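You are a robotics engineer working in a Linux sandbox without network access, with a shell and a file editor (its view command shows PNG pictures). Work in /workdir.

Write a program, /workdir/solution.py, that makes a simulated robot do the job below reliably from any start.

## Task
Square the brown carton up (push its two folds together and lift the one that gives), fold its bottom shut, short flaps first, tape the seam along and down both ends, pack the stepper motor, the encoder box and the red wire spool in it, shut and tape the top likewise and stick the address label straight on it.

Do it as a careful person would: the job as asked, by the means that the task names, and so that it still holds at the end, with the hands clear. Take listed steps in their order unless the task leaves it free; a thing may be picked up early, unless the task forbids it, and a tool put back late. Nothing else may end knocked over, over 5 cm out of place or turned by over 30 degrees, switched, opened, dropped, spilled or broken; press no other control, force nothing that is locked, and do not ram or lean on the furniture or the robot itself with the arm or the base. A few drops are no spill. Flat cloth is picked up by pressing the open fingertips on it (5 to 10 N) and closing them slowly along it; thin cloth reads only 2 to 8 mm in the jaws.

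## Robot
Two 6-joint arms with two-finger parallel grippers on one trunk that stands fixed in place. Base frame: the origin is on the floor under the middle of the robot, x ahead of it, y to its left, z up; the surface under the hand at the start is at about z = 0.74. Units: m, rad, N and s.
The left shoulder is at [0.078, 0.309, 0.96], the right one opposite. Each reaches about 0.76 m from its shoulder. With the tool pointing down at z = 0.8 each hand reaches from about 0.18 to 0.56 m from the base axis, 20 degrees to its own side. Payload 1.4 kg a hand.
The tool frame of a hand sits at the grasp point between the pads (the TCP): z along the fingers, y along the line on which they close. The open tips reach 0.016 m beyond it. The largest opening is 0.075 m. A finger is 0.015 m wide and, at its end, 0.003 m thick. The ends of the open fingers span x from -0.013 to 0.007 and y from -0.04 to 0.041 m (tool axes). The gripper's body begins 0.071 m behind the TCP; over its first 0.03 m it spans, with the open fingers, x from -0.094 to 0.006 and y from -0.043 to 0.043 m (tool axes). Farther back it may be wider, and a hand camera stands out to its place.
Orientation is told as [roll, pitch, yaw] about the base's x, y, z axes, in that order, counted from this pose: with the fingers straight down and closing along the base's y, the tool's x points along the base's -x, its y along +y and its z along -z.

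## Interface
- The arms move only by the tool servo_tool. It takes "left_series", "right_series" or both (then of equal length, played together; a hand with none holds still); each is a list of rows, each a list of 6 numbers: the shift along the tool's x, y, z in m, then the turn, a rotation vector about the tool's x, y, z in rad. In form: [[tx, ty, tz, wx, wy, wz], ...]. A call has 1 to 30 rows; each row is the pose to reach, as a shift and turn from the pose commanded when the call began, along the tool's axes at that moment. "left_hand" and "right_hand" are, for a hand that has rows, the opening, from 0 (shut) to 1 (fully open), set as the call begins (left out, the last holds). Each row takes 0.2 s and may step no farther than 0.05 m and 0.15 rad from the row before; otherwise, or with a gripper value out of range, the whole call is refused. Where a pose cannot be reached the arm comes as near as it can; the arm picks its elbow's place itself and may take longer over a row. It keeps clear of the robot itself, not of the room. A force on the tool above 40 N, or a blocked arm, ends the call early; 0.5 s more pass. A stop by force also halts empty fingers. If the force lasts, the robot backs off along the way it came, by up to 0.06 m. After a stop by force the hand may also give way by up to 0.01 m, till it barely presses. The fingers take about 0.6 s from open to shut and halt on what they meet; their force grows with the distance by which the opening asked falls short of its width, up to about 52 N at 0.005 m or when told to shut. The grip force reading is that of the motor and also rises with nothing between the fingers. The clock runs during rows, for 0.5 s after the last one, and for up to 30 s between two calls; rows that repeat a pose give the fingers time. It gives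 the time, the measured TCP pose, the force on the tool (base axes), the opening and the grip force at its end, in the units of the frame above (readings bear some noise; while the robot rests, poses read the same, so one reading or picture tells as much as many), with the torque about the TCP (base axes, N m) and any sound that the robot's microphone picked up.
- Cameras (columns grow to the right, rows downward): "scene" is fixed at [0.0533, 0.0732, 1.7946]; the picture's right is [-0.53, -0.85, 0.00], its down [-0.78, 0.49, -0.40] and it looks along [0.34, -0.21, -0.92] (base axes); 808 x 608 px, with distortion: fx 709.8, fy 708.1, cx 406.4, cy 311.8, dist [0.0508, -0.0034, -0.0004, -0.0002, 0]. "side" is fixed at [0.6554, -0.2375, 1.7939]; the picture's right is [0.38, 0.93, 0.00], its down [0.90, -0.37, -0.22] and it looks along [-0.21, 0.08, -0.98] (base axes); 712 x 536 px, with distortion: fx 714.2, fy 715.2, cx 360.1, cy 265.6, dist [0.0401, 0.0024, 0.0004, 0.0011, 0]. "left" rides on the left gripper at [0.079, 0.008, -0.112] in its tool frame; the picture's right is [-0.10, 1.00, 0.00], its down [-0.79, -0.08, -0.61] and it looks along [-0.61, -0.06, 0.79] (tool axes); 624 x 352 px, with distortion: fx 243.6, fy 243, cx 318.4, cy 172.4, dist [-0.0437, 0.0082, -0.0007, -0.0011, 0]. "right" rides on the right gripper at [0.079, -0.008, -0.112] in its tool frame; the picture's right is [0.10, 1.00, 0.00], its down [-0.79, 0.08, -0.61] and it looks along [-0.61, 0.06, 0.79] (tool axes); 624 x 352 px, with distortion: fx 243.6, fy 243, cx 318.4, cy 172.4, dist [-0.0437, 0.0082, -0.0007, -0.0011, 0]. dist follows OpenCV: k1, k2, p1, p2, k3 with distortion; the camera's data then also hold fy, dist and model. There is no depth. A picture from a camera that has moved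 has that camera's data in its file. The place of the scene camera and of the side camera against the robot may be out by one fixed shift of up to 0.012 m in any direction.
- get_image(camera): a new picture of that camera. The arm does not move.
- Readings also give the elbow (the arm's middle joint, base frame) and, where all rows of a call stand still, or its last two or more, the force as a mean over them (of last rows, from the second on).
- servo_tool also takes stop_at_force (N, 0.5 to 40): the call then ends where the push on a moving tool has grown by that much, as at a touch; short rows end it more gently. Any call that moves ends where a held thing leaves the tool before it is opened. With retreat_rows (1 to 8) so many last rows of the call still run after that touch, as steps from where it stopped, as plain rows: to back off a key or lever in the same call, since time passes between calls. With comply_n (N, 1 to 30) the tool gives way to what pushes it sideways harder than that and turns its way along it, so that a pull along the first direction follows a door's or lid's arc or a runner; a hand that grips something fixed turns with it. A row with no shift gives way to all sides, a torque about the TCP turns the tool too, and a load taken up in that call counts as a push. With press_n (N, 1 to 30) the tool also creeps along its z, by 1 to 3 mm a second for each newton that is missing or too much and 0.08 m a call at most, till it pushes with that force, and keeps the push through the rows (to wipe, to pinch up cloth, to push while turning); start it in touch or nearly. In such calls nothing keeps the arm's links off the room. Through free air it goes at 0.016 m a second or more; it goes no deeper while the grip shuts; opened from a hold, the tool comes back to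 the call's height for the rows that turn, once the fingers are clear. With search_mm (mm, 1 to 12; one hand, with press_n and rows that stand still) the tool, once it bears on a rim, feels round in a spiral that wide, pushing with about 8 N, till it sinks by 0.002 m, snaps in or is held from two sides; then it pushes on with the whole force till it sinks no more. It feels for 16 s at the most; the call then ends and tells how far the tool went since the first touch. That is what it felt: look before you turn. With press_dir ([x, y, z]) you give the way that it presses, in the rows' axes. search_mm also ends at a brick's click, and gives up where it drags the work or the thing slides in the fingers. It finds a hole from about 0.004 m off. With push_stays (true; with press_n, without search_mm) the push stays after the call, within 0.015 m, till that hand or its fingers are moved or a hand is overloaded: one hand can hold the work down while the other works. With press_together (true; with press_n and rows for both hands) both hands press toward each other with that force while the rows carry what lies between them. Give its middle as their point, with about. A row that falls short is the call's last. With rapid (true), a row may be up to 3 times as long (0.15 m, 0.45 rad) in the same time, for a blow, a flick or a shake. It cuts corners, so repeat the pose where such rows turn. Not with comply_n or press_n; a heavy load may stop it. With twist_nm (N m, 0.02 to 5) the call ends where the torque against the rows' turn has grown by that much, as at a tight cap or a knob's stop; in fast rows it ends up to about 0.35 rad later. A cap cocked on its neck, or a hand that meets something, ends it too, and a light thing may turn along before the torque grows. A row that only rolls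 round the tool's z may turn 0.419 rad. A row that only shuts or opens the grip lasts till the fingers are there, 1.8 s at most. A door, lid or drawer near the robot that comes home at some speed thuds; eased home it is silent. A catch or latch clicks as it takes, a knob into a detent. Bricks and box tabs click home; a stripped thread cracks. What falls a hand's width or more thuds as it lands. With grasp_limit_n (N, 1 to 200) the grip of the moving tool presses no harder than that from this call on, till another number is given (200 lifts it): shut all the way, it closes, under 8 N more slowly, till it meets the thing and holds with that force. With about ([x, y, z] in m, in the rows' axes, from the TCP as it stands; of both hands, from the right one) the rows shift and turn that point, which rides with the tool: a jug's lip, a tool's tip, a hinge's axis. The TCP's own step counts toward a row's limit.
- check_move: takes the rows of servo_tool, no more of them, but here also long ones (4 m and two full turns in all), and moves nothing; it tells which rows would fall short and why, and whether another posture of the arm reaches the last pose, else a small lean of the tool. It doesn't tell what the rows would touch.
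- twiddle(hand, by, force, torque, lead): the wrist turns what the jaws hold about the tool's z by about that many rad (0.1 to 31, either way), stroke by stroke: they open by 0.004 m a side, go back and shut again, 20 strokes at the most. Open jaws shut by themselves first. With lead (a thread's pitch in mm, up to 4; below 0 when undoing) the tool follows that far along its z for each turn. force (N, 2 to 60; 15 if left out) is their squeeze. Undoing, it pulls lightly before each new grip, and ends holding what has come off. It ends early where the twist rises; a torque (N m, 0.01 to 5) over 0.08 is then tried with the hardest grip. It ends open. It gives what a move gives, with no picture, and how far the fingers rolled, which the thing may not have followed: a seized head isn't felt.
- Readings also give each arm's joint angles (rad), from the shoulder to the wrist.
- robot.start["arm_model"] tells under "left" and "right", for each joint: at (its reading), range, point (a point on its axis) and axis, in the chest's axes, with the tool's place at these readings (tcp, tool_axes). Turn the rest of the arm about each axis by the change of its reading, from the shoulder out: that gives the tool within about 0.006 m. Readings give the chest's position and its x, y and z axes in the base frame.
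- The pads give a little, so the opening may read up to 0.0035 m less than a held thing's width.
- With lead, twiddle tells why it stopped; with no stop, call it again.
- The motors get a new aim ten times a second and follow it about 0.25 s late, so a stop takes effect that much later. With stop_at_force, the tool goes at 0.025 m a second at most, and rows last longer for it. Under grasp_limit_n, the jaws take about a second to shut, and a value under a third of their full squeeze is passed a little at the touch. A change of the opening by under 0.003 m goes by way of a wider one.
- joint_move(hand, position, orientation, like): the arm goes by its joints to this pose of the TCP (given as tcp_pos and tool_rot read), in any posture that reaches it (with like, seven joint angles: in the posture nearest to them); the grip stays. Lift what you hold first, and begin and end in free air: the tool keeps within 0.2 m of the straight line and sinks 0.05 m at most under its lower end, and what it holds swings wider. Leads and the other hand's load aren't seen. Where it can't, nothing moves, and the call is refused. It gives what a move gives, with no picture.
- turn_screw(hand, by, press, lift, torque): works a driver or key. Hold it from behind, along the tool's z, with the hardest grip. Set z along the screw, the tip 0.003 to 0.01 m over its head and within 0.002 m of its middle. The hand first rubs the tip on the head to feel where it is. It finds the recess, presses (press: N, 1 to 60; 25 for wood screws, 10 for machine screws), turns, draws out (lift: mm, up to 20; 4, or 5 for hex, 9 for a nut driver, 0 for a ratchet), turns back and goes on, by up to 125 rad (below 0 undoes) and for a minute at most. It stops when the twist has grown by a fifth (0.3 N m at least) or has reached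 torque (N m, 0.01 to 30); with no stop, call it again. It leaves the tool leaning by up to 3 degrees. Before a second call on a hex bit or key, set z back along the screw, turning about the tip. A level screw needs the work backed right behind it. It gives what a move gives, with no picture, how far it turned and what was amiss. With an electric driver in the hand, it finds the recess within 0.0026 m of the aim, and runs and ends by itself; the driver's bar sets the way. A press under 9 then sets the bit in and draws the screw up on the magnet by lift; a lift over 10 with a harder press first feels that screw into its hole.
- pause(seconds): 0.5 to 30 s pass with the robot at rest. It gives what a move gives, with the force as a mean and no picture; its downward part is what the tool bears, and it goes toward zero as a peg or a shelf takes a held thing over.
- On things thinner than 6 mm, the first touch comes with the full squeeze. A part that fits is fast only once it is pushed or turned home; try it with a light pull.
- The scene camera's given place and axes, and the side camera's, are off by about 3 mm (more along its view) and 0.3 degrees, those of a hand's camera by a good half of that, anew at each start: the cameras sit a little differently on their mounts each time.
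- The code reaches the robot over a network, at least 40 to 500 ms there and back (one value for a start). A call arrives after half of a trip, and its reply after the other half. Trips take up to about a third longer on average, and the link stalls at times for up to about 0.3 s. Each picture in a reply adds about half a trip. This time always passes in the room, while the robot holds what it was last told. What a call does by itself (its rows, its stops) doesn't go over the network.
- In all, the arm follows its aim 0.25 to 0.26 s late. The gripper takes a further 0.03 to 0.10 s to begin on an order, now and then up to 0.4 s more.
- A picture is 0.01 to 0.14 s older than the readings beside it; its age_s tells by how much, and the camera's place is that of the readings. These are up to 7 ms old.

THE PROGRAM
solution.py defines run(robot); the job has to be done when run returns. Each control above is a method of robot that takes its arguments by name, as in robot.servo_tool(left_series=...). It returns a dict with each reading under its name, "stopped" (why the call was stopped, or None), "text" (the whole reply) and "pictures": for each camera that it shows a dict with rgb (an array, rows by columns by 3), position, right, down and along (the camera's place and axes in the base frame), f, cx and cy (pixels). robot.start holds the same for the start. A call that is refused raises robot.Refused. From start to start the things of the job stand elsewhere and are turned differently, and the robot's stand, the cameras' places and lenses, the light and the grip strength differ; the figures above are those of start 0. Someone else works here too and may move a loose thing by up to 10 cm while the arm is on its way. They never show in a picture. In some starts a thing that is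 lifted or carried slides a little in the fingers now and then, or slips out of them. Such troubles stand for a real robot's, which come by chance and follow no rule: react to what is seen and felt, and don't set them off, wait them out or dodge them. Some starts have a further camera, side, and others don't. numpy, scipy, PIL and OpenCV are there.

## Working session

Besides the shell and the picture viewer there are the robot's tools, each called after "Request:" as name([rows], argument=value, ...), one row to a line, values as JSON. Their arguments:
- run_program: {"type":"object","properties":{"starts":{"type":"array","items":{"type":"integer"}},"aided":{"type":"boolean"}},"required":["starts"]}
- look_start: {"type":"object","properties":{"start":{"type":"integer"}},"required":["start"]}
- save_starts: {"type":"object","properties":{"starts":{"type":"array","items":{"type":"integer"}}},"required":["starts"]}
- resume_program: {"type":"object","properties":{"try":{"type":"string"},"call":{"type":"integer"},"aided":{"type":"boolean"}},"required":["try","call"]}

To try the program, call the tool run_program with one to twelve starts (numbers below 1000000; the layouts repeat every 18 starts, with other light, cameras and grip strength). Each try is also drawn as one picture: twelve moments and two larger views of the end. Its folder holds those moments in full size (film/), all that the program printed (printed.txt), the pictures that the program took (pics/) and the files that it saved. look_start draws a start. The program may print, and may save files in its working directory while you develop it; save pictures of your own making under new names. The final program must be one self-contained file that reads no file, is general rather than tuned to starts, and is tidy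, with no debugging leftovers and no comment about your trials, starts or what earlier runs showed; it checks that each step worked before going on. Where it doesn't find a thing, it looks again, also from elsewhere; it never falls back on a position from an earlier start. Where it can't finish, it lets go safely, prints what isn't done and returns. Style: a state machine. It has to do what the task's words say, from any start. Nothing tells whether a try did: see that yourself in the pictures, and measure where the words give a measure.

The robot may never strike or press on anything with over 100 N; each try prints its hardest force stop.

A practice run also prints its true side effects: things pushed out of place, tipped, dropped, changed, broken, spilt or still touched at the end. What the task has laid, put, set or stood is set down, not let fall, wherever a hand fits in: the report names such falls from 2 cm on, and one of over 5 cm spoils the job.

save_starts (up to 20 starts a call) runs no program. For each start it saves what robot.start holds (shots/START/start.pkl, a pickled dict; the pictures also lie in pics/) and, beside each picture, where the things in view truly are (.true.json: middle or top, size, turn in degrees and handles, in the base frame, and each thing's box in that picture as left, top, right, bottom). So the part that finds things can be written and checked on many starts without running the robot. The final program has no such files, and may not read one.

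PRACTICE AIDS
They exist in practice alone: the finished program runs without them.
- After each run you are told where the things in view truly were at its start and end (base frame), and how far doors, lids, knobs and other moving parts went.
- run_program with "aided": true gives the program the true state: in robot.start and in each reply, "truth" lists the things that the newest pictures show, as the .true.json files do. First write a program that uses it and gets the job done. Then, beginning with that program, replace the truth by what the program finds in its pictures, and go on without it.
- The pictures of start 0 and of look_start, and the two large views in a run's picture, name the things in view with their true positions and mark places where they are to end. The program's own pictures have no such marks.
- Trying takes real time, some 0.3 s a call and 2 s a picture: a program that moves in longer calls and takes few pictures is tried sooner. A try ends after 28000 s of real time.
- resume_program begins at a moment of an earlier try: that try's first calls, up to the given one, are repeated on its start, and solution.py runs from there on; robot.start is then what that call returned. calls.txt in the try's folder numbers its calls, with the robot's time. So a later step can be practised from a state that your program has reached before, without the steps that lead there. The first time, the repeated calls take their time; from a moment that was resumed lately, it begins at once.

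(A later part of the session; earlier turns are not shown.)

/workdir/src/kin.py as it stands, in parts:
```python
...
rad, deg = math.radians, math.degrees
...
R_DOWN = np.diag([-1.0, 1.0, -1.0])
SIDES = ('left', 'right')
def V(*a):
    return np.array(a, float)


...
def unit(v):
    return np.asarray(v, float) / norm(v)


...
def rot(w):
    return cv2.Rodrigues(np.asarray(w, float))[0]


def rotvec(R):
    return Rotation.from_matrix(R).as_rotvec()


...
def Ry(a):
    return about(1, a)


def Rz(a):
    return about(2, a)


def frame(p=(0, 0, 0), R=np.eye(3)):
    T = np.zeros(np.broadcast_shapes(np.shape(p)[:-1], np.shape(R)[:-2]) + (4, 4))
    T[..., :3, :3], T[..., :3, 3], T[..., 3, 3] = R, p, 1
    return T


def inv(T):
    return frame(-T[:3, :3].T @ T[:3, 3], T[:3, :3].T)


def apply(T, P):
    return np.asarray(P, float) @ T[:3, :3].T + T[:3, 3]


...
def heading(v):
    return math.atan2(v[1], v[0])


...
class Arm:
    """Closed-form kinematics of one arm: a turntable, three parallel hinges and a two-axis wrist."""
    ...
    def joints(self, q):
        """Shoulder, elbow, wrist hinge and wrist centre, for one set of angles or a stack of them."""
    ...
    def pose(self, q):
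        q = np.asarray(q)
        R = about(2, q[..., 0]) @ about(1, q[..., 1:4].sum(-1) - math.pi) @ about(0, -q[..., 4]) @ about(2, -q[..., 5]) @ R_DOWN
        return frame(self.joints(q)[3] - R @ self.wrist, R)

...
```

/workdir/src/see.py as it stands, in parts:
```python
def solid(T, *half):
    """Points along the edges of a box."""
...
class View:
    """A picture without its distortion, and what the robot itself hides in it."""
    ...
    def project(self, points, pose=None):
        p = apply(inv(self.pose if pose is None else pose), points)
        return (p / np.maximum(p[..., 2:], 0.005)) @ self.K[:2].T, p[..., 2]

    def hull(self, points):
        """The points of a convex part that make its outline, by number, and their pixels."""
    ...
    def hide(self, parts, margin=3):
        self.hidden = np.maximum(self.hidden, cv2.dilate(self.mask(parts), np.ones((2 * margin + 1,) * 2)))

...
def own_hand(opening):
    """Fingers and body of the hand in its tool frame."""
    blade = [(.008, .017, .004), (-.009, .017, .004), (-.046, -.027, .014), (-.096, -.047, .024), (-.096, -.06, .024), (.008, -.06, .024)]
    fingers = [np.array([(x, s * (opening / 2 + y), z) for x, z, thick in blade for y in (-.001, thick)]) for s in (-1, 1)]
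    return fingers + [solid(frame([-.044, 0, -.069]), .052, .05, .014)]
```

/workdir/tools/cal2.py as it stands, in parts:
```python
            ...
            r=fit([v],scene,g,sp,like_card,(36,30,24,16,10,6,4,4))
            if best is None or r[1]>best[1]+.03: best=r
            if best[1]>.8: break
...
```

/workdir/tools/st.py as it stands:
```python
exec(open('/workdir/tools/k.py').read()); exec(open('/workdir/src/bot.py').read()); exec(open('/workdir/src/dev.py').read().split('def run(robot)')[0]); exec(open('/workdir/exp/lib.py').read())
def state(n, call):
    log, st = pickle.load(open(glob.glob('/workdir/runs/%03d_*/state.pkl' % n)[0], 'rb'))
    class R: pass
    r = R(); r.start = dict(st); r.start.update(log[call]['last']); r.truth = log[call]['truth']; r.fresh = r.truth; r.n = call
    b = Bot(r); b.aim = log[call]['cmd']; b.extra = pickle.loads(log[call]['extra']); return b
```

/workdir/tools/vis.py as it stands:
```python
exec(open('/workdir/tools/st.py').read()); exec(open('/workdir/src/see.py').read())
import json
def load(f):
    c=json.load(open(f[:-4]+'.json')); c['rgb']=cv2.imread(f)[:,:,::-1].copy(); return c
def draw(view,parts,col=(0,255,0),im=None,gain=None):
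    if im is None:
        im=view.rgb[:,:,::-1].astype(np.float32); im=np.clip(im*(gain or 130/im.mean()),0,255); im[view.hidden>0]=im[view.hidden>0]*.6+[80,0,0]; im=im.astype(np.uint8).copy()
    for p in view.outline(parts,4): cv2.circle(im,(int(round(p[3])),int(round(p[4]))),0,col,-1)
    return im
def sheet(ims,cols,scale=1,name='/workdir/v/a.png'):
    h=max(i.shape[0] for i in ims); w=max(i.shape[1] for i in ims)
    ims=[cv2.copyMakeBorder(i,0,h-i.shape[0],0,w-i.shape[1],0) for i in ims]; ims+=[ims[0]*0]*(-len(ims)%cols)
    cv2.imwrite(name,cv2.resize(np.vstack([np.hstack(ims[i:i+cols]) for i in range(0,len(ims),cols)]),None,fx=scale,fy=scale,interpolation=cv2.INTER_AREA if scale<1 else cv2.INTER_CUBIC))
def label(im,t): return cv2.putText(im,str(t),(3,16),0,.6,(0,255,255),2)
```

```bash
cd /workdir; sed -i 's/if best is None or r\[1\]>best\[1\]+.03: best=r/if best is None or r[1]>best[1]+.03: best=r; gg=g/; s/st=st))/st=st,g=gg,K=K))/; s/^        if share>.6: print.*$//' tools/cal2.py; python3 tools/cal2.py; cat > tools/cal3.py <<'E'
exec(open('/workdir/tools/vis.py').read())
D=[o for o in pickle.load(open('v/cal.pkl','rb')) if o['share']>.6]
sp=V(.008,.008,.008,.07,.07,.07); P=np.diag(1/sp**2)
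def jac(arm,q):
    T=arm.pose(q); return np.array([np.r_[arm.pose(q+d)[:3,3]-T[:3,3],rotvec(arm.pose(q+d)[:3,:3]@T[:3,:3].T)] for d in 1e-5*np.eye(6)]).T/1e-5
def grav(arm,q):
    def U(q):
        j=arm.joints(q); T=arm.pose(q)
        return 9.81*(1.2*(j[0][2]+j[1][2])/2+1.2*(j[1][2]+j[2][2])/2+.5*j[2][2]+.4*j[3][2]+.7*apply(T,[-.035,0,-.09])[2])
    return -V(*[U(q+d)-U(q) for d in 1e-5*np.eye(6)])/1e-5
for model in ('off','off+flex','off+sign','off+flex+sign','off+flex+sign+sin'):
  print(model)
  for st in sorted(set(o['start'] for o in D)):
    for side in SIDES:
        O=[o for o in D if o['start']==st and o['side']==side]; arm=Arm(O[0]['st'],side); As=[]
        for o in O:
            J=jac(arm,o['q']); tau=grav(arm,o['q']); R=o['H'][:3,:3]
            cols=[J*rad(1.5)]
            if 'flex' in model: cols.append(J*tau*V(0,.004,.004,.02,.02,.02))
            if 'sign' in model: cols.append(J*np.tanh(tau/.1)*rad(1))
            if 'sin' in model: cols+= [J*np.sin(o['q'])*rad(.5),J*np.cos(o['q'])*rad(.5)]
            c=o['K'][:3,3]; 
            cols.append(np.r_[R*.0017,np.zeros((3,3))]); cols.append(np.r_[np.array([np.cross(R[:,i],-R@c) for i in range(3)]).T,R]*rad(.2))
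            As.append(np.hstack(cols))
        n=As[0].shape[1]; noise=np.diag(V(.0005,.0005,.0005,.002,.002,.002)**2)
        Ws=[];bs=[]
        for o in O:
            I=o['I']; b=(I+P)@o['x']-P@o['g']; M=np.linalg.inv(np.eye(6)+I@noise); Ws.append(M@I); bs.append(M@b)
        def solve(skip=None):
            N=np.eye(n)+sum(A.T@W@A for k,(A,W) in enumerate(zip(As,Ws)) if k!=skip); return np.linalg.solve(N,sum(A.T@b for k,(A,b) in enumerate(zip(As,bs)) if k!=skip))
        p=solve(); res=[]
        for k,o in enumerate(O):
            pr=As[k]@solve(k); x=np.linalg.solve(Ws[k]+P*4,bs[k]+4*P@pr); res.append(x-pr)
        res=np.array(res); tips=np.array([A@p for A in As])[:,:3]*1e3
        print('  ',st[-2:],side[0],len(O),'loo mm %.1f deg %.2f'%(np.sqrt((res[:,:3]**2).sum(1).mean())*1e3,deg(np.sqrt((res[:,3:]**2).sum(1).mean()))),'off',(p[:6]*1.5).round(1),p[6:12].round(1) if model!='off' else '',p[12:18].round(1) if model=='off+flex+sign' else '','tip rms %.1f'%np.sqrt((tips**2).sum(1).mean()))
E
python3 tools/cal3.py
```

```text
off
   13 l 12 loo mm 2.0 deg 0.58 off [ 0.1  0.1  0.2  0.   1.  -1.4]   tip rms 6.5
   13 r 12 loo mm 2.9 deg 0.59 off [ 0.   0.1 -0.  -0.3  0.3 -0.3]   tip rms 2.4
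   t5 l 12 loo mm 3.0 deg 0.95 off [ 0.9  0.2  0.6  0.8  0.4 -1.5]   tip rms 11.2
   t5 r 12 loo mm 3.3 deg 1.27 off [-0.6  0.3 -1.3  2.9 -0.9 -0.3]   tip rms 8.9
   t9 l 10 loo mm 5.4 deg 1.33 off [1.8 0.3 0.7 3.5 1.2 0.6]   tip rms 20.8
   t9 r 12 loo mm 5.1 deg 1.66 off [-1.2  0.1 -1.2  3.7 -1.8 -1.3]   tip rms 13.3
off+flex
   13 l 12 loo mm 1.8 deg 0.49 off [ 0.2 -1.4  0.6 -0.1  1.  -1.4] [0.  0.3 0.1 0.3 1.2 0.2]  tip rms 6.7
   13 r 12 loo mm 2.3 deg 0.61 off [ 0.  -0.1  0.3  0.1  0.3 -0.4] [ 0.   0.3 -0.5  0.3  0.1 -0.9]  tip rms 3.2
   t5 l 12 loo mm 3.2 deg 1.04 off [ 0.9  0.1  0.5  0.6  0.4 -1.5] [ 0.   0.  -0.   0.5 -0.1 -0.1]  tip rms 11.3
   t5 r 12 loo mm 2.9 deg 1.11 off [-0.4  1.7 -1.1  2.8 -0.7 -0. ] [ 0.  -0.4 -0.8  0.3 -1.  -0.5]  tip rms 8.8
   t9 l 10 loo mm 5.2 deg 1.48 off [ 1.8 -0.2  0.4  3.   1.3  0.5] [ 0.   0.2  0.2  1.   0.8 -0.6]  tip rms 20.8
   t9 r 12 loo mm 4.6 deg 1.32 off [-1.   2.2 -1.6  4.  -1.7 -1.1] [ 0.  -0.5 -0.6  0.2 -1.  -0.6]  tip rms 12.6
off+sign
   13 l 12 loo mm 2.0 deg 0.54 off [ 0.2 -0.2  0.2  0.2  1.1 -1.4] [ 0.  -0.1  0.1  0.1  0.3  0.6]  tip rms 6.4
   13 r 12 loo mm 2.2 deg 0.65 off [ 0.1  0.  -0.3  0.2  0.4 -0.3] [ 0.   0.4 -0.1  0.2  0.1 -0.7]  tip rms 2.4
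   t5 l 12 loo mm 3.2 deg 0.98 off [ 0.9  0.3  0.2  0.4  0.5 -1.5] [ 0.   0.1  0.1  0.4 -0.2 -0.1]  tip rms 11.2
   t5 r 12 loo mm 3.6 deg 1.29 off [-0.5  0.2 -0.8  2.6 -0.8 -0.2] [ 0.   0.2 -0.4  0.4 -0.3 -0.3]  tip rms 9.3
   t9 l 10 loo mm 5.0 deg 1.47 off [1.8 0.2 0.5 2.6 1.2 0.6] [ 0.   0.1  0.2  1.2  0.2 -0.6]  tip rms 20.7
   t9 r 12 loo mm 4.9 deg 1.47 off [-1.   0.6 -1.2  3.9 -1.6 -1. ] [ 0.  -0.1 -0.5  0.4 -0.4 -1.2]  tip rms 13.3
off+flex+sign
   13 l 12 loo mm 1.8 deg 0.51 off [ 0.2 -1.   0.4  0.   1.1 -1.4] [0.  0.3 0.  0.3 0.7 0. ] [ 0.  -0.4  0.2 -0.   0.2  0.2] tip rms 6.7
   13 r 12 loo mm 2.2 deg 0.62 off [ 0.1 -0.4 -0.5  0.2  0.4 -0.4] [ 0.   0.3  0.2  1.  -0.8 -0.1] [ 0.   0.3 -0.2 -0.4  0.4 -0.8] tip rms 2.9
   t5 l 12 loo mm 3.3 deg 1.00 off [ 1.   0.2  0.1  0.4  0.5 -1.5] [ 0.  -0.   0.1  0.4  1.1  0. ] [ 0.   0.1  0.1  0.3 -0.5  0.1] tip rms 11.2
   t5 r 12 loo mm 2.9 deg 1.08 off [-0.5  1.9 -1.1  2.9 -0.9 -0.1] [ 0.  -0.7 -0.3 -0.4 -0.4 -0. ] [ 0.   0.5 -0.5  0.2 -0.2 -0.3] tip rms 9.4
   t9 l 10 loo mm 5.0 deg 1.63 off [1.8 0.  0.2 2.9 1.3 0.6] [ 0.   0.1  0.3  0.7  1.3 -0. ] [ 0.   0.   0.1  0.3 -0.2 -0.5] tip rms 20.8
   t9 r 12 loo mm 4.8 deg 1.37 off [-1.   2.  -1.6  3.9 -1.7 -1.1] [ 0.  -0.8  0.2 -0.3  0.2 -0.1] [ 0.   0.5 -0.7  0.4 -0.5 -0.6] tip rms 13.0
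off+flex+sign+sin
   13 l 12 loo mm 1.8 deg 0.50 off [ 0.2 -0.8  0.5 -0.2  0.9 -1.1] [0.  0.2 0.1 0.4 0.6 0. ]  tip rms 6.8
   13 r 12 loo mm 2.5 deg 0.76 off [-0.2 -0.5 -0.7  0.2  0.6 -0.5] [ 0.   0.4  0.1  0.8 -0.4 -0. ]  tip rms 3.1
   t5 l 12 loo mm 3.5 deg 1.07 off [ 0.7 -0.2  0.3  0.3  0.6 -1.5] [ 0.   0.2 -0.5  1.   0.9  0. ]  tip rms 10.9
   t5 r 12 loo mm 3.0 deg 1.04 off [-0.6  1.2 -1.6  3.  -0.6 -0.2] [ 0.  -0.2 -0.1 -0.5 -0.5 -0. ]  tip rms 9.4
   t9 l 10 loo mm 4.7 deg 1.61 off [ 1.6  0.1 -0.   3.7  1.9  0.7] [ 0.   0.2  0.7 -0.4  1.9 -0.1]  tip rms 20.3
   t9 r 12 loo mm 4.2 deg 1.36 off [-0.7  2.  -2.6  4.5 -1.7 -1.5] [ 0.  -0.4  0.4 -1.4 -0.8 -0.1]  tip rms 12.5
```

```bash
cd /workdir; cat > tools/cal4.py <<'E'
exec(open('/workdir/tools/cal3.py').read().split('for model in')[0])
D=pickle.load(open('v/cal.pkl','rb')); ims=[]
for d in sorted(set(o['start'] for o in D)):
    log,st=pickle.load(open(d+'/state.pkl','rb')); T=log[max(log)]['truth']
    bw,lw=T['back wall'],T['left wall']; u=unit((np.array(bw['pivot'])-lw['pivot'])*[1,1,0]); C=np.array(bw['pivot'])-.19*u
    F=frame([C[0],C[1],.74],Rz(heading(-u)))
    parts=[solid(F@frame([-.08,0,.0107]),.11,.1255,.0018),solid(F@frame([.08,0,.0018]),.11,.1255,.0018),solid(F@frame([.11,0,.008],Ry(.035)),.08,.1255,.0018),solid(F@frame([-.11,0,.0045],Ry(.035)),.08,.1255,.0018)]
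    for side in SIDES:
        O=[o for o in D if o['start']==d and o['side']==side]
        O=[o for k,o in enumerate(O) if k==0 or abs(o['q']-O[k-1]['q']).max()>.05]
        arm=Arm(st,side); views=[]
        for o in O:
            v=View(load(o['f'])); v.hide([apply(o['H'],p) for p in own_hand(.075)]); views.append(v)
        Q=np.array([o['q'] for o in O]); Ks=np.array([inv(arm.pose(o['q']))@o['H']@o['K'] for o in O]); tau=np.array([grav(arm,q) for q in Q]); n=len(O)
        def scene(x): return parts,arm.pose(Q+x[:6]+(x[12:].reshape(n,6) if len(x)>12 else 0))@Ks@frame(x[6:9],rot(x[9:12]))
        g=np.zeros(12); g[3]=rad(2.5); sp=np.r_[np.radians([.7,.5,.7,2.5,1.5,1.5]),[.0017]*3,[.003]*3]
        x,share,I=fit(views,scene,g,sp,like_card,(36,30,24,16,10,8))
        x0=x.copy()
        x,share2,I=fit(views,scene,np.r_[x,np.zeros(6*n)],np.r_[sp,np.tile(np.radians([.15,.15,.2,1,1,1]),n)],like_card,(12,8,6,4,4))
        print(d[-2:],side,np.degrees(x0[:6]).round(1),np.degrees(x[:6]).round(1),(x[6:9]*1e3).round(1),np.degrees(x[9:12]).round(2),'%.2f %.2f'%(share,share2))
        if d[-1] in '95':
          for o,e,t in zip(O,x[12:].reshape(n,6),tau):
            tip=Rz(-o['q'][0])@(arm.pose(o['q']+x[:6]+e)[:3,3]-arm.pose(o['q'])[:3,3])
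            print('   q',np.degrees(o['q']).round().astype(int),'e',np.degrees(e+x[:6]).round(1),'tau',t[1:].round(1),'dir',np.sign(o['q']-o['qb']).astype(int),'tip',(tip*1e3).round().astype(int))
        if d[-1]=='9': ims+=[draw(v,parts) for v in views[:6]]
sheet(ims,3,.8)
E
time python3 tools/cal4.py
```

```text
13 left [ 0.1 -0.1  0.3  0.1  0.9 -1.4] [ 0.2 -0.2  0.5 -0.1  1.  -1.4] [ 0.   1.2 -5.3] [ 0.11 -0.08 -0.09] 0.77 0.88
13 right [ 0.1  0.1 -0.2 -0.   0.3 -0.6] [-0.1  0.1 -0.1 -0.2  0.2 -0.8] [-1.1 -1.5  0.6] [-0.03 -0.07 -0.04] 0.76 0.84
t5 left [ 0.8  0.4  0.2  1.   0.  -1.5] [ 1.   0.5  0.2  1.   0.5 -1.2] [ 0.1 -0.5 -0.7] [0.06 0.06 0.02] 0.75 0.85
   q [-65  21 142 -66 -13  98] e [ 1.   0.5  0.2  1.3  0.8 -1.1] tau [ 7.2  4.   1.3  0.  -0.1] dir [-1  1  1 -1 -1  1] tip [ -2   6 -11]
   q [-67  44  67  55 -23 101] e [ 1.   0.5  0.2  0.7  0.4 -1.4] tau [11.8  5.7  0.3  0.3 -0. ] dir [-1  1 -1  1 -1  1] tip [-7  8 -7]
   q [-61  20 133 -50 -10 -87] e [ 1.   0.4  0.2  1.2  0.9 -1.2] tau [7.9 4.9 1.3 0.  0.1] dir [ 1 -1  1 -1  1 -1] tip [-2  6 -9]
   q [ -26   44   90   17   54 -109] e [ 1.   0.5  0.2  1.2  0.4 -1.4] tau [11.4  5.3  0.5 -0.4  0. ] dir [ 1  1 -1  1  1 -1] tip [ 0  8 -5]
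   q [-57  58  37  71 -13 -74] e [ 1.   0.4  0.1  0.8 -0.2 -1.4] tau [13.2  5.7  0.3  0.1  0. ] dir [-1  1 -1  1 -1  1] tip [-3 10 -5]
   q [-34  41  74  40  56   0] e [ 1.   0.4  0.1  1.2  0.2 -1.2] tau [11.5  5.7  0.4 -0.4  0. ] dir [ 1 -1  1 -1  1  1] tip [-2  7 -3]
   q [-68  29  92  17 -33  28] e [ 1.   0.4  0.1  0.7  0.5 -1.1] tau [10.2  6.   0.8  0.2 -0. ] dir [-1 -1  1 -1 -1  1] tip [-4  6 -7]
   q [-70  74  34  22 -54  51] e [ 1.   0.5  0.2  0.7  0.3 -1.3] tau [14.7  6.2  0.8  0.3 -0.1] dir [-1  1 -1  1 -1  1] tip [-5 10 -8]
   q [-69  53  41  62  -5   0] e [ 0.9  0.4  0.2  1.3  0.4 -1. ] tau [12.8  5.8  0.5  0.  -0. ] dir [ 1 -1  1  1  1 -1] tip [-7  7 -6]
   q [-56  33  92  12  -3 -73] e [ 1.   0.4  0.2  1.1  0.4 -1.3] tau [10.8  6.   0.9 -0.   0. ] dir [ 1 -1  1 -1  1 -1] tip [-4  8 -7]
   q [-43  60  55  14  24 -85] e [ 0.9  0.5  0.2  1.1  0.8 -1.5] tau [14.   6.3  1.  -0.2  0. ] dir [ 1  1 -1  1  1 -1] tip [-3  9 -8]
   q [-25  52  96 -40  66 -84] e [ 1.   0.5  0.2  1.2  0.7 -0.9] tau [11.8  4.8  0.9 -0.2  0.1] dir [ 1 -1  1 -1  1  1] tip [-1  9 -6]
t5 right [-1.2  0.2 -0.8  2.4 -1.  -0.6] [-0.8  0.4 -1.   2.3 -0.9 -0.3] [ 0.6 -3.8  3.2] [0.18 0.09 0.05] 0.52 0.73
   q [  45    5  159  -39   46 -102] e [-0.8  0.5 -0.9  2.6 -0.5 -0.2] tau [ 4.4  3.7  0.9 -0.2  0. ] dir [ 1  1  1 -1  1 -1] tip [ 0 -3 -5]
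   q [-41 -42 162   9 -42 -81] e [-0.8  0.5 -0.9  2.8 -0.7  0.4] tau [0.3 6.1 0.9 0.2 0. ] dir [-1 -1  1  1 -1  1] tip [-4 -1 -3]
   q [  48   43   78   68   42 -106] e [-0.7  0.4 -1.   1.8 -0.1 -0.8] tau [11.1  5.  -0.2 -0.4 -0. ] dir [ 1  1 -1  1  1 -1] tip [-2 -5  1]
   q [ 48  -8 162 -36  55 104] e [-0.8  0.5 -1.   2.3 -1.1 -0.6] tau [ 3.3  4.5  1.  -0.2 -0.1] dir [ 1 -1  1 -1  1  1] tip [ 1 -2 -5]
   q [-43   3 149 -16 -62  98] e [-0.8  0.4 -1.   2.  -0.9 -0.5] tau [ 4.8  4.4  0.7  0.4 -0. ] dir [-1  1 -1  1 -1 -1] tip [ 2 -3  1]
   q [ -1 -70 166  33  -5  64] e [-0.8  0.4 -1.   2.4 -1.1  0.2] tau [-1.9  6.4  1.   0.1 -0. ] dir [ 1 -1  1  1  1 -1] tip [-5  1  0]
   q [-52  30 118  71 -79 -37] e [-0.8  0.4 -1.   2.5 -1.1 -0.4] tau [ 7.7  3.3 -0.6  0.4 -0.1] dir [-1  1 -1  1 -1 -1] tip [ 5 -2  6]
   q [-13  44  62  74 -27 -80] e [-0.8  0.5 -0.9  2.  -1.4 -0.3] tau [11.5  5.4 -0.   0.2 -0. ] dir [ 1  1 -1  1  1 -1] tip [-4 -2  2]
   q [ 15   5 109  32  10 -70] e [-0.8  0.5 -0.9  2.1 -1.1 -0.9] tau [ 6.8  6.1  0.7 -0.1  0. ] dir [ 1 -1  1 -1  1  1] tip [-3 -3 -2]
   q [ 45 -50 160  35  28 -23] e [-0.8  0.4 -0.9  2.4 -0.4  0.1] tau [-0.7  6.1  0.7 -0.2  0. ] dir [ 1 -1  1  1  1  1] tip [-6 -1  0]
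t9 left [1.7 0.6 0.4 3.6 1.1 0.3] [1.9 0.5 0.6 3.5 1.3 0.9] [-0.1 -1.1  0.9] [0.1  0.09 0.09] 0.59 0.74
   q [-63   9 148 -47  -7  97] e [1.9 0.5 0.6 3.7 1.4 1.4] tau [ 5.9  4.5  1.2  0.  -0.1] dir [-1 -1  1 -1  1  1] tip [ -9  10 -21]
   q [-71  52  52  48 -35  85] e [1.9 0.5 0.6 3.1 1.6 1.5] tau [12.9  6.   0.6  0.3 -0. ] dir [-1  1 -1  1 -1 -1] tip [-13  15 -15]
   q [-42  10 136 -32  29 -50] e [1.9 0.5 0.6 3.8 1.2 1.4] tau [ 6.7  5.1  1.1 -0.1  0.1] dir [ 1 -1  1 -1  1 -1] tip [-10  11 -18]
   q [ -26   44   89   18   55 -109] e [1.9 0.5 0.6 3.5 1.1 0.9] tau [11.4  5.3  0.5 -0.4  0. ] dir [ 1  1 -1  1  1 -1] tip [-7 15 -9]
   q [ -50   44   41   54   -2 -103] e [1.8 0.5 0.7 3.4 1.6 0.7] tau [12.1  6.   0.9 -0.   0. ] dir [-1 -1 -1  1 -1  1] tip [-11  14 -19]
   q [-69  63  37  57 -51  -7] e [1.8 0.4 0.5 3.  1.4 0.7] tau [13.7  5.8  0.4  0.4 -0. ] dir [-1  1 -1  1 -1  1] tip [-15  14 -10]
   q [-53  10 111  23   0  42] e [1.9 0.5 0.6 3.6 1.1 0.8] tau [ 7.4  6.   0.8  0.  -0. ] dir [ 1 -1  1 -1  1  1] tip [-17  11 -14]
   q [-29  43  65  70  35  75] e [1.9 0.5 0.6 3.4 1.2 0.3] tau [11.4  5.5  0.  -0.3  0. ] dir [ 1  1 -1  1  1  1] tip [-15  11  -4]
   q [-34  42  74  40  56   1] e [1.9 0.5 0.6 3.7 0.9 1. ] tau [11.6  5.7  0.4 -0.4  0. ] dir [-1 -1  1 -1  1 -1] tip [-10  14  -7]
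   q [ -71   15  120    8  -19 -100] e [1.9 0.5 0.6 3.6 1.1 0.8] tau [7.7 5.4 0.8 0.1 0. ] dir [-1 -1  1 -1 -1 -1] tip [-18  11 -17]
   q [ -24   33  134  -69   56 -100] e [1.9 0.5 0.6 3.8 1.3 1.2] tau [ 8.3  3.4  1.  -0.1  0.1] dir [ 1  1  1 -1  1  1] tip [ -3  12 -14]
   q [-19  47 103 -40  79 -79] e [1.8 0.4 0.5 3.2 1.6 0.3] tau [11.   4.5  0.8 -0.2  0.1] dir [ 1  1 -1  1  1  1] tip [-3 14 -7]
t9 right [-0.1 -0.4 -0.5  3.4 -1.3 -0.6] [-0.8  0.2 -0.   2.3 -1.5 -1.1] [-1.7 -2.4  3.6] [ 0.14 -0.02  0.02] 0.29 0.62
   q [ 45  -7 163 -23  37 -96] e [-0.8  0.2  0.   2.5 -1.7 -1.1] tau [ 3.1  4.2  0.9 -0.2  0. ] dir [ 1 -1  1 -1  1 -1] tip [-4  0 -9]
   q [ -15  -62  162   43  -21 -105] e [-0.8  0.2 -0.   1.8 -1.3 -1.3] tau [-1.5  6.2  0.8  0.1  0. ] dir [-1 -1 -1  1 -1 -1] tip [-5  2 -4]
   q [ -26   37   74   79  -32 -105] e [-0.8  0.2 -0.   1.9 -2.5 -1.5] tau [10.5  5.2 -0.2  0.2 -0. ] dir [-1  1 -1  1 -1  1] tip [-5  2  2]
   q [-47 -12 138  56 -65 -31] e [-0.8  0.2  0.   2.8 -2.5 -0.9] tau [ 3.1  4.9 -0.1  0.5 -0.1] dir [-1 -1  1 -1 -1  1] tip [-5  2  8]
   q [-18   3 155 -31 -42  88] e [-0.8  0.2 -0.   2.3 -1.3 -0.7] tau [ 4.6  4.   0.9  0.2 -0. ] dir [ 1  1  1 -1  1  1] tip [-5 -2 -4]
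   q [ 50 -44 157  32  27 102] e [-0.8  0.2 -0.   2.2 -1.  -0.9] tau [-0.   6.1  0.7 -0.2 -0. ] dir [ 1 -1  1  1  1  1] tip [-8  0 -7]
   q [-47  36  94  74 -46 106] e [-0.7  0.2 -0.   2.3 -2.6 -1.4] tau [ 9.6  4.5 -0.4  0.4  0. ] dir [-1  1 -1  1 -1  1] tip [-2 -1  8]
   q [29 38 72 67 19 98] e [-0.8  0.2 -0.   1.9 -0.8 -1.1] tau [10.9  5.5  0.1 -0.1 -0. ] dir [ 1  1 -1 -1  1 -1] tip [-9 -4 -2]
   q [ 46  54  65  72  59 -28] e [-0.8  0.2 -0.   1.9 -0.7 -1.1] tau [12.1  5.  -0.2 -0.5  0. ] dir [ 1  1 -1  1  1 -1] tip [-6 -5  0]
   q [ 40  -8 115  74  26 -88] e [-0.8  0.2  0.1  2.4 -0.5 -1.6] tau [ 4.2  5.4 -0.  -0.3  0. ] dir [-1 -1  1  1 -1 -1] tip [-9 -2 -2]
   q [ 28 -53 159  32  23 -33] e [-0.8  0.2  0.   2.7 -1.6 -1.3] tau [-0.8  6.2  0.8 -0.2  0. ] dir [-1 -1  1 -1 -1  1] tip [-9  1 -7]
   q [ -4   1 132   9 -27 -76] e [-0.8  0.2 -0.   2.2 -1.4 -0.7] tau [5.7 5.5 0.8 0.1 0. ] dir [-1  1 -1 -1 -1 -1] tip [-7 -1 -5]
real	0m16.494s
user	0m19.145s
sys	0m0.638s
```

View /workdir/v/a.png

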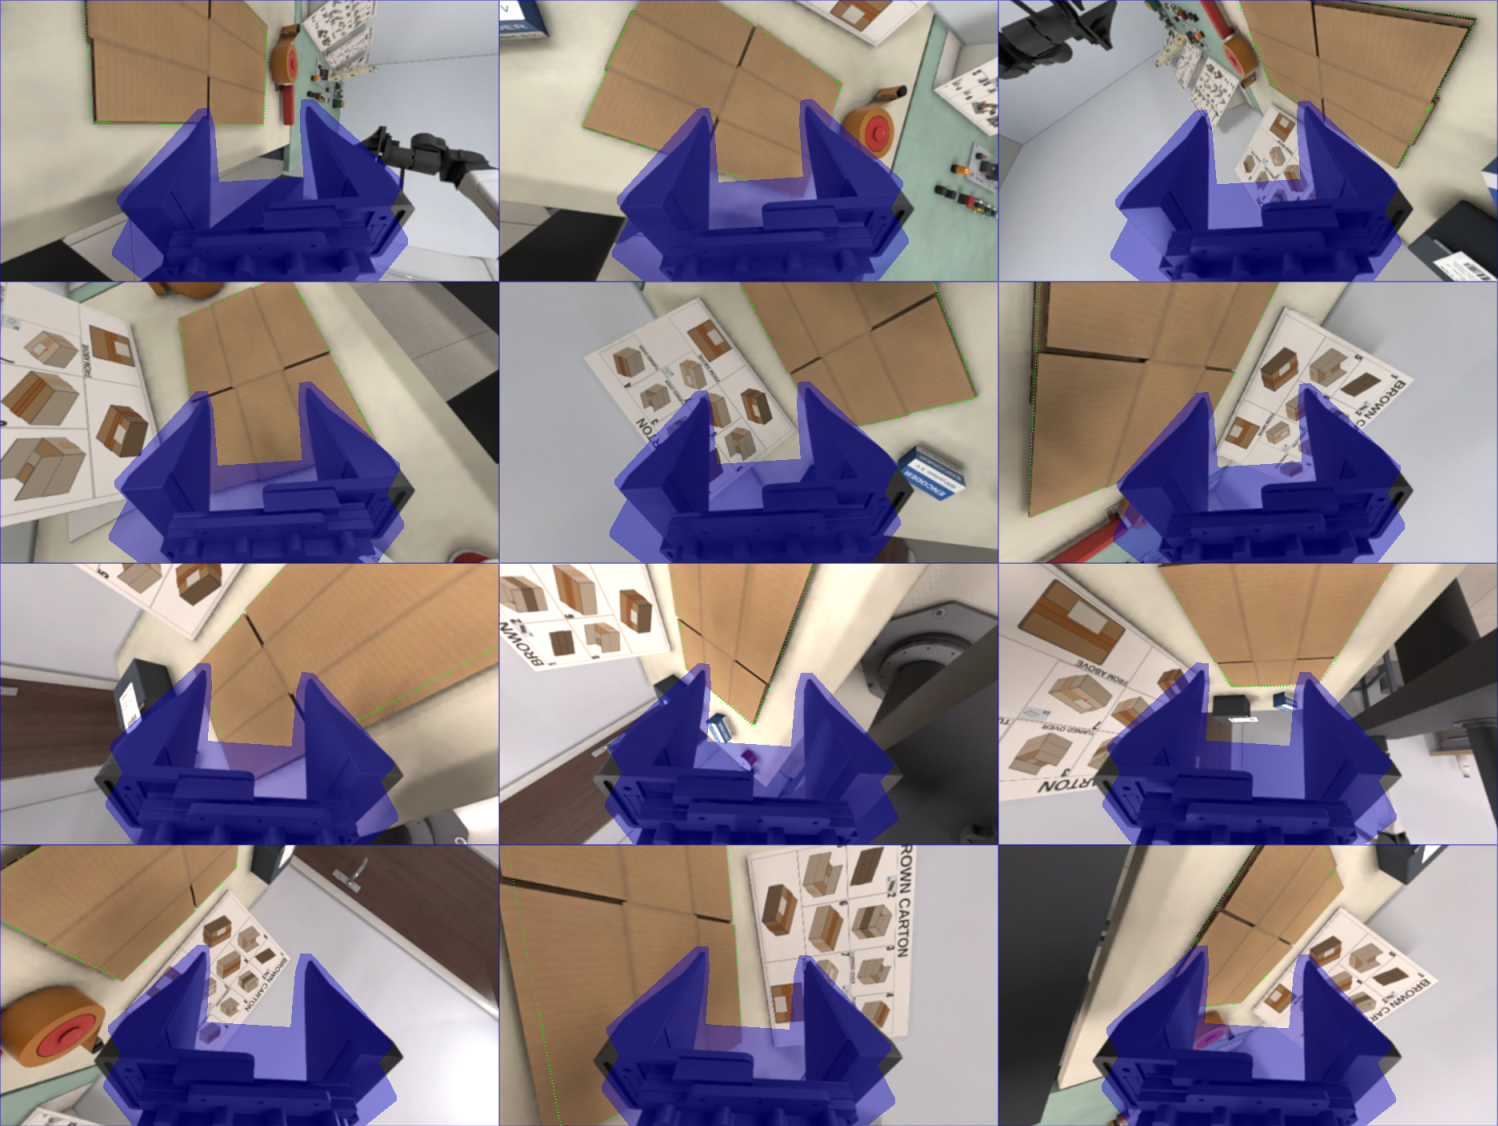

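```bash
cd /workdir; python3 - <<'E'
exec(open('/workdir/tools/vis.py').read())
for d in sorted(glob.glob('runs/028_*')):
    log,st=pickle.load(open(d+'/state.pkl','rb')); last=None
    for n in sorted(log):
        T=log[n]['truth']; s=(T['back wall']['pivot'],T['left wall']['pivot'],T['brown carton']['centre'],T['brown carton']['yaw'],T['back wall']['axis'], T['back wall']['now'])
        if s!=last: print(d[-7:],n,s)
        last=s
print(json.dumps({k:{a:c for a,c in v.items() if a!='box'} for k,v in T.items() if 'wall' in k or 'carton' in k or 'back top' in k}))
E
```

```text
start13 0 ([0.427, -0.452, 0.749], [0.414, -0.233, 0.749], [0.411, -0.183, 0.742], -87.0, [-1.0, -0.06, 0.0], 178.0)
_start5 0 ([0.451, -0.442, 0.749], [0.474, -0.223, 0.749], [0.48, -0.173, 0.742], -96.0, [-0.99, 0.11, 0.0], 178.0)
_start9 0 ([0.432, -0.402, 0.749], [0.442, -0.182, 0.749], [0.445, -0.132, 0.742], -93.0, [-1.0, 0.05, 0.0], 178.0)
{"brown carton": {"name": "brown carton", "centre": [0.445, -0.132, 0.742], "size": [0.22, 0.091, 0.004], "yaw": -93.0, "tilt": 0, "foot_top_z": [0.74, 0.743]}, "left wall": {"name": "brown carton left wall", "centre": [0.446, -0.102, 0.748], "moves": "turns", "axis": [-1.0, 0.05, 0.0], "pivot": [0.442, -0.182, 0.749], "now": 2.0, "shut_open": [90.0, 0.0]}, "back wall": {"name": "brown carton back wall", "centre": [0.437, -0.292, 0.751], "moves": "turns", "axis": [-1.0, 0.05, 0.0], "pivot": [0.432, -0.402, 0.749], "now": 178.0, "shut_open": [90.0, 0.0]}, "right wall": {"name": "brown carton right wall", "centre": [0.436, -0.322, 0.745], "moves": "turns", "axis": [-1.0, 0.05, 0.0], "pivot": [0.439, -0.242, 0.743], "now": 2.0, "shut_open": [90.0, 0.0]}, "back top flap": {"name": "brown carton back top flap", "centre": [0.523, -0.296, 0.751], "handles":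 [[0.556, -0.297, 0.751]], "moves": "turns", "axis": [0.05, 1.0, 0.0], "pivot": [0.483, -0.294, 0.751], "now": 0.0, "shut_open": [90.0, 0.0]}, "carton leaflet": {"name": "carton leaflet", "centre": [0.752, -0.253, 0.873], "size": [0.42, 0.193, 0.265], "yaw": -83.0, "tilt": 0, "foot_top_z": [0.74, 1.005]}}
```

```bash
cd /workdir; cat > tools/cal5.py <<'E'
exec(open('/workdir/tools/cal3.py').read().split('for model in')[0])
D=pickle.load(open('v/cal.pkl','rb')); ims=[]
for d in sorted(set(o['start'] for o in D))[2:]:
    log,st=pickle.load(open(d+'/state.pkl','rb')); T=log[max(log)]['truth']
    bw,lw=T['back wall'],T['left wall']; u=unit((np.array(bw['pivot'])-lw['pivot'])*[1,1,0]); C=np.array(bw['pivot'])-.19*u
    F=frame([C[0],C[1],.74],Rz(heading(-u)))
    parts=[solid(F@frame([-.08,0,.0107]),.11,.1255,.0018),solid(F@frame([.08,0,.0018]),.11,.1255,.0018),solid(F@frame([.11,0,.008],Ry(.035)),.08,.1255,.0018),solid(F@frame([-.11,0,.0045],Ry(.035)),.08,.1255,.0018)]
    for o in D:
        if o['start']!=d: continue
        H,K,q=o['H'],o['K'],o['q']
        v=View(load(o['f'])); v.hide([apply(H,p) for p in own_hand(.075)])
        scene=lambda x:(parts,[frame(H[:3,3]+x[:3],rot(x[3:])@H[:3,:3])@K])
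        sp=V(.1,.1,.1,.3,.3,.3); x=o['x']
        for _ in range(2): x,share,I=fit([v],scene,x,sp,like_card,(16,10,6,4,4))
        sd=np.sqrt(np.diag(np.linalg.inv(I)))*sp; Rq=Rz(-q[0])
        if share>.75: print(o['side'][0],np.degrees(q).round().astype(int),(Rq@x[:3]*1e3).round().astype(int),np.degrees(Rq@x[3:]).round(1),'%.2f'%share,(sd[:3]*1e3).round().astype(int), 'w', (x[:3]*1e3).round().astype(int))
        if o['side']=='right': ims.append(label(draw(v,parts),'%.2f'%share))
sheet(ims[:6],3,.8)
E
time python3 tools/cal5.py
```

```text
l [-63   9 148 -47  -7  97] [-11  19 -35] [-2.4  3.4 -0.7] 0.93 [ 3  1 10] w [ 12  18 -35]
l [-71  52  52  48 -35  85] [-1 29 -8] [-4.1  7.  -0.1] 0.88 [7 4 3] w [27 10 -8]
l [-42  10 136 -32  29 -50] [ -8  15 -11] [-1.2  6.1 -0.6] 0.80 [1 1 4] w [  4  16 -11]
l [ -26   44   89   18   55 -109] [ 2  2 -6] [0.4 5.2 0.5] 0.90 [4 7 5] w [ 3  1 -6]
l [ -50   44   41   54   -2 -103] [  6  23 -15] [-3.2  7.1  0.3] 0.97 [ 9 10  4] w [ 22  10 -15]
l [-69  63  37  57 -51  -7] [ -4  13 -16] [-0.4  4.5  0.6] 0.84 [ 3 16  6] w [ 11   8 -16]
l [-53  10 111  23   0  42] [-18  16 -12] [-1.5  5.   0.6] 0.96 [4 2 5] w [  2  24 -12]
l [-29  43  65  70  35  75] [-11  17   3] [-0.4  5.   1.4] 0.82 [3 1 1] w [-1 20  3]
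l [-34  42  74  40  56   1] [-5 20  0] [-1.   6.4  0.9] 0.94 [ 7 16  4] w [ 7 19  0]
l [ -71   15  120    8  -19 -100] [-18  17 -19] [-1.   4.9  0. ] 0.91 [3 6 4] w [ 10  23 -19]
l [ -24   33  134  -69   56 -100] [10 20 -7] [-1.   7.2 -1.3] 0.94 [2 1 6] w [17 14 -7]
r [ 45  -7 163 -23  37 -96] [  1 -22 -14] [2.2 4.2 1.5] 0.96 [ 8 11 12] w [ 17 -15 -14]
r [ -15  -62  162   43  -21 -105] [ 13 -26   3] [1.7 5.4 1.6] 0.97 [ 1 14 11] w [  6 -28   3]
r [ -26   37   74   79  -32 -105] [ 6  7 -3] [2.  3.7 0. ] 0.93 [8 5 1] w [ 9  4 -3]
r [-47 -12 138  56 -65 -31] [3 7 2] [2.7 2.8 0.1] 0.76 [2 4 8] w [7 3 2]
r [-18   3 155 -31 -42  88] [17  6 -6] [0.4 6.  0.7] 0.98 [5 5 5] w [18  0 -6]
r [ 50 -44 157  32  27 102] [-12 -14 -15] [0.6 3.6 1.6] 0.91 [3 9 6] w [  3 -19 -15]
r [-47  36  94  74 -46 106] [ 2 11  0] [ 2.3  2.9 -0.4] 0.91 [4 1 2] w [10  6  0]
r [29 38 72 67 19 98] [  0 -10  -8] [1.7 5.3 0. ] 0.86 [4 2 1] w [ 5 -9 -8]
r [ 40  -8 115  74  26 -88] [-2 -2 -8] [-0.   4.1  0.3] 0.92 [4 8 3] w [ 0 -3 -8]
r [ 28 -53 159  32  23 -33] [  2  -1 -10] [0.4 4.  0.3] 0.93 [2 7 9] w [  3   0 -10]
r [ -4   1 132   9 -27 -76] [  5  -6 -14] [2.4 3.5 1.3] 0.87 [3 8 1] w [  5  -7 -14]
real	0m4.728s
user	0m4.672s
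sys	0m0.301s
```

```bash
cd /workdir; cat > tools/cal6.py <<'E'
exec(open('/workdir/tools/vis.py').read())
ims=[]
for s in (9,5,13,0,1,2):
    st=pickle.load(open(f'shots/{s}/start.pkl','rb'))
    for cam in ('scene','side'):
        if cam not in st['pictures']: continue
        v=View(st['pictures'][cam])
        for side in SIDES:
            H=frame(st[side+'_tcp_pos'],Rotation.from_euler('xyz',st[side+'_tool_rot']).as_matrix()@R_DOWN)
            uv=v.project(H[:3,3][None])[0][0]
            if not(20<uv[0]<v.rgb.shape[1]-20 and 20<uv[1]<v.rgb.shape[0]-20): continue
            im=cv2.resize(v.rgb[:,:,::-1],None,fx=2,fy=2,interpolation=cv2.INTER_CUBIC); im=np.clip(255*(im/255.)**.55,0,255).astype(np.uint8).copy()
            for p in own_hand(.075)[:2]:
                h=v.hull(apply(H,p))[1]; cv2.polylines(im,[np.round((h*2+.5)).astype(np.int32)],True,(0,255,0))
            c=v.project(apply(H,[[.085,-.008 if side=='right' else .008,-.117]]))[0][0]; cv2.circle(im,tuple(int(a) for a in c*2),3,(0,0,255))
            im=cv2.copyMakeBorder(im,200,200,200,200,0); x,y=(uv*2+200).astype(int); ims.append(label(im[y-160:y+160,x-160:x+160].copy(),f'{s} {cam} {side}'))
sheet(ims[:12],4,1.1)
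E
python3 tools/cal6.py
```

```text
(no output)
```

View /workdir/v/a.png

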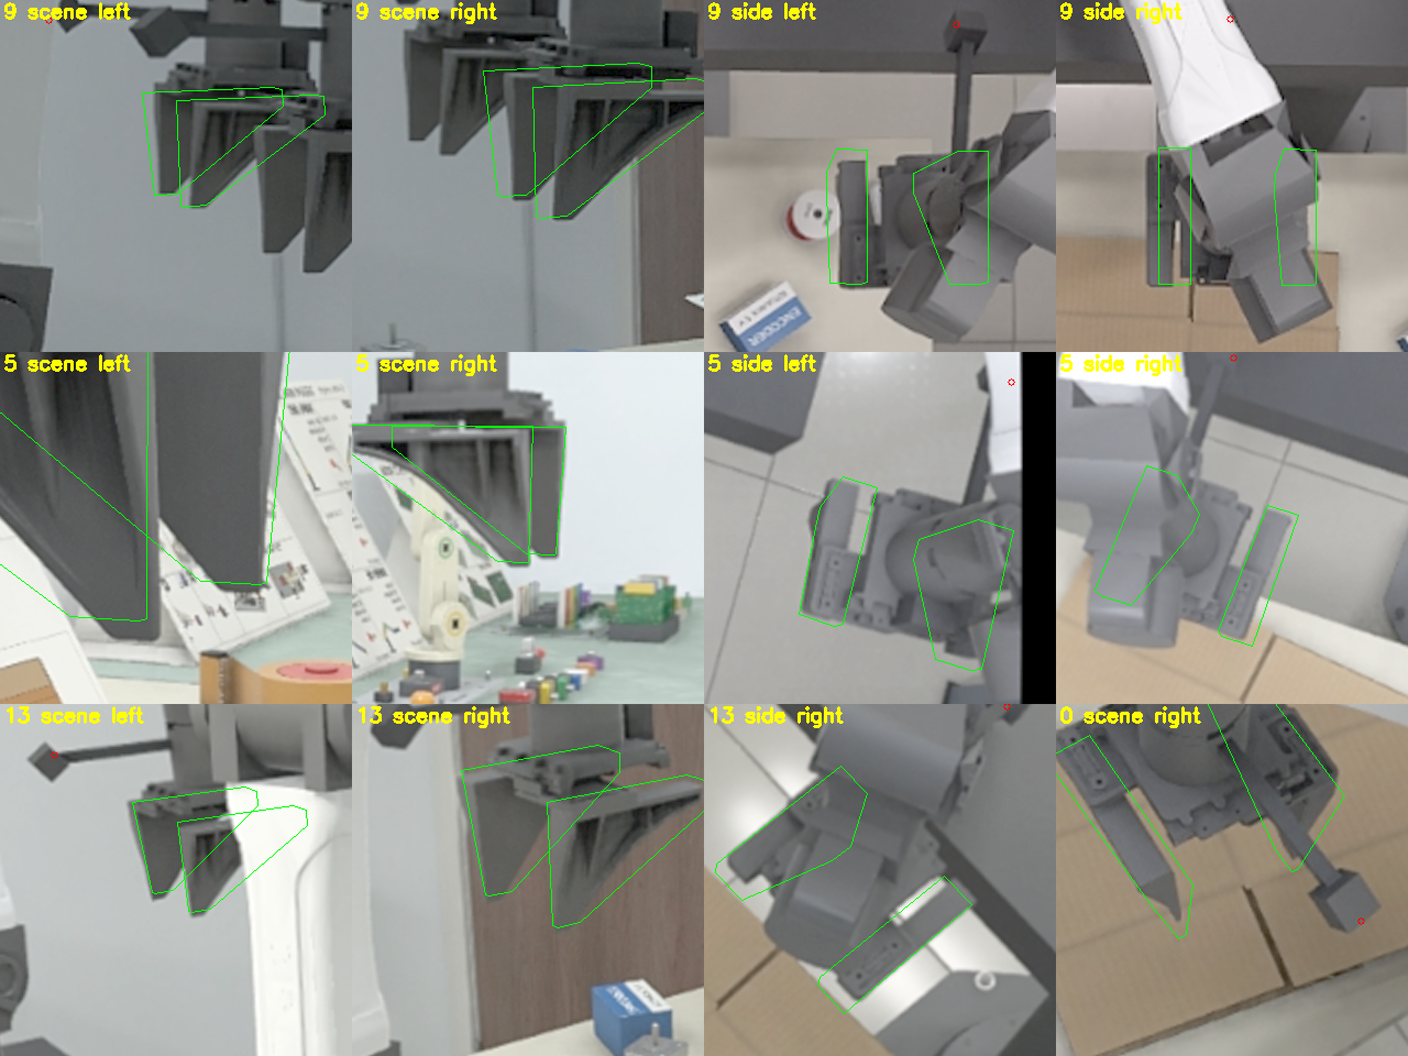

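```bash
cd /workdir; python3 - <<'E'
exec(open('/workdir/tools/vis.py').read())
ims=[]
for s in sorted(int(x) for x in os.listdir('shots') if x.isdigit()):
    st=pickle.load(open(f'shots/{s}/start.pkl','rb')); p=st['pictures']['scene']
    print(s,s%18,np.round(p['position'],2),'el %d'%deg(math.asin(-p['along'][2])),int(p['f']),p['rgb'].shape[:2],'side' if 'side' in st['pictures'] else '', end=' | ' if len(ims)%2==0 else '\n')
    ims.append(label(cv2.resize(p['rgb'][:,:,::-1],(400,300),interpolation=cv2.INTER_AREA).copy(),s))
sheet(ims[:20],5,1)
E
```

```text
0 0 [0.05 0.07 1.79] el 66 709 (608, 808) side | 1 1 [ 0.   -0.8   1.19] el 26 822 (608, 808) side
2 2 [ 0.17 -0.06  1.87] el 80 610 (608, 808) side | 3 3 [ 0.04 -0.87  1.14] el 19 822 (608, 808) side
4 4 [-0.08 -1.08  1.27] el 19 822 (608, 808) side | 5 5 [0.1  0.85 1.07] el 9 822 (608, 808) side
6 6 [-0.65 -1.21  1.43] el 19 822 (608, 808) side | 7 7 [ 0.28 -0.92  1.21] el 24 706 (608, 808) side
8 8 [ 0.29 -1.21  1.32] el 22 822 (608, 808) side | 9 9 [-0.04 -1.21  1.14] el 12 822 (608, 808) side
10 10 [-0.05 -1.13  1.21] el 16 822 (608, 808) side | 11 11 [ 0.2  -0.93  1.13] el 17 822 (608, 808) side
12 12 [0.24 0.16 1.82] el 73 434 (608, 808) side | 13 13 [-0.29 -1.09  1.35] el 22 822 (608, 808) side
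14 14 [-0.02 -0.84  1.24] el 25 822 (608, 808) side | 15 15 [ 0.18 -0.96  1.08] el 17 650 (608, 808) side
16 16 [0.26 0.07 1.84] el 71 700 (608, 808) side | 17 17 [-0.23 -1.24  1.25] el 17 822 (608, 808) side
22 4 [-0.1  -0.68  1.12] el 15 662 (608, 808) side | 28 10 [-0.28 -0.97  1.23] el 17 822 (608, 808) side
29 11 [ 0.02 -1.25  1.14] el 11 822 (608, 808) side | 34 16 [0.17 0.06 1.81] el 69 708 (608, 808) side
46 10 [-0.1  -1.12  1.16] el 13 822 (608, 808) side | 47 11 [ 0.17 -0.93  1.07] el 12 822 (608, 808) side
52 16 [0.43 0.12 1.86] el 75 749 (608, 808) side | 1000 10 [-0.08 -1.09  1.26] el 19 822 (608, 808) side
2001 3 [ 0.09 -0.84  1.27] el 26 791 (608, 808) side | 3002 14 [-0.04 -1.23  1.24] el 18 822 (608, 808) side
40003 7 [ 0.38 -0.96  1.06] el 13 720 (608, 808) side | 123456 12 [-0.09 -0.88  1.08] el 14 822 (608, 808) side
500004 0 [ 0.09 -0.01  1.81] el 72 671 (608, 808) side | 600005 11 [ 0.33 -0.95  1.06] el 16 822 (608, 808) side
700006 4 [ 0.28 -0.87  1.11] el 17 714 (608, 808) side | 999999 9 [0.51 0.17 1.87] el 74 801 (608, 808) side
```

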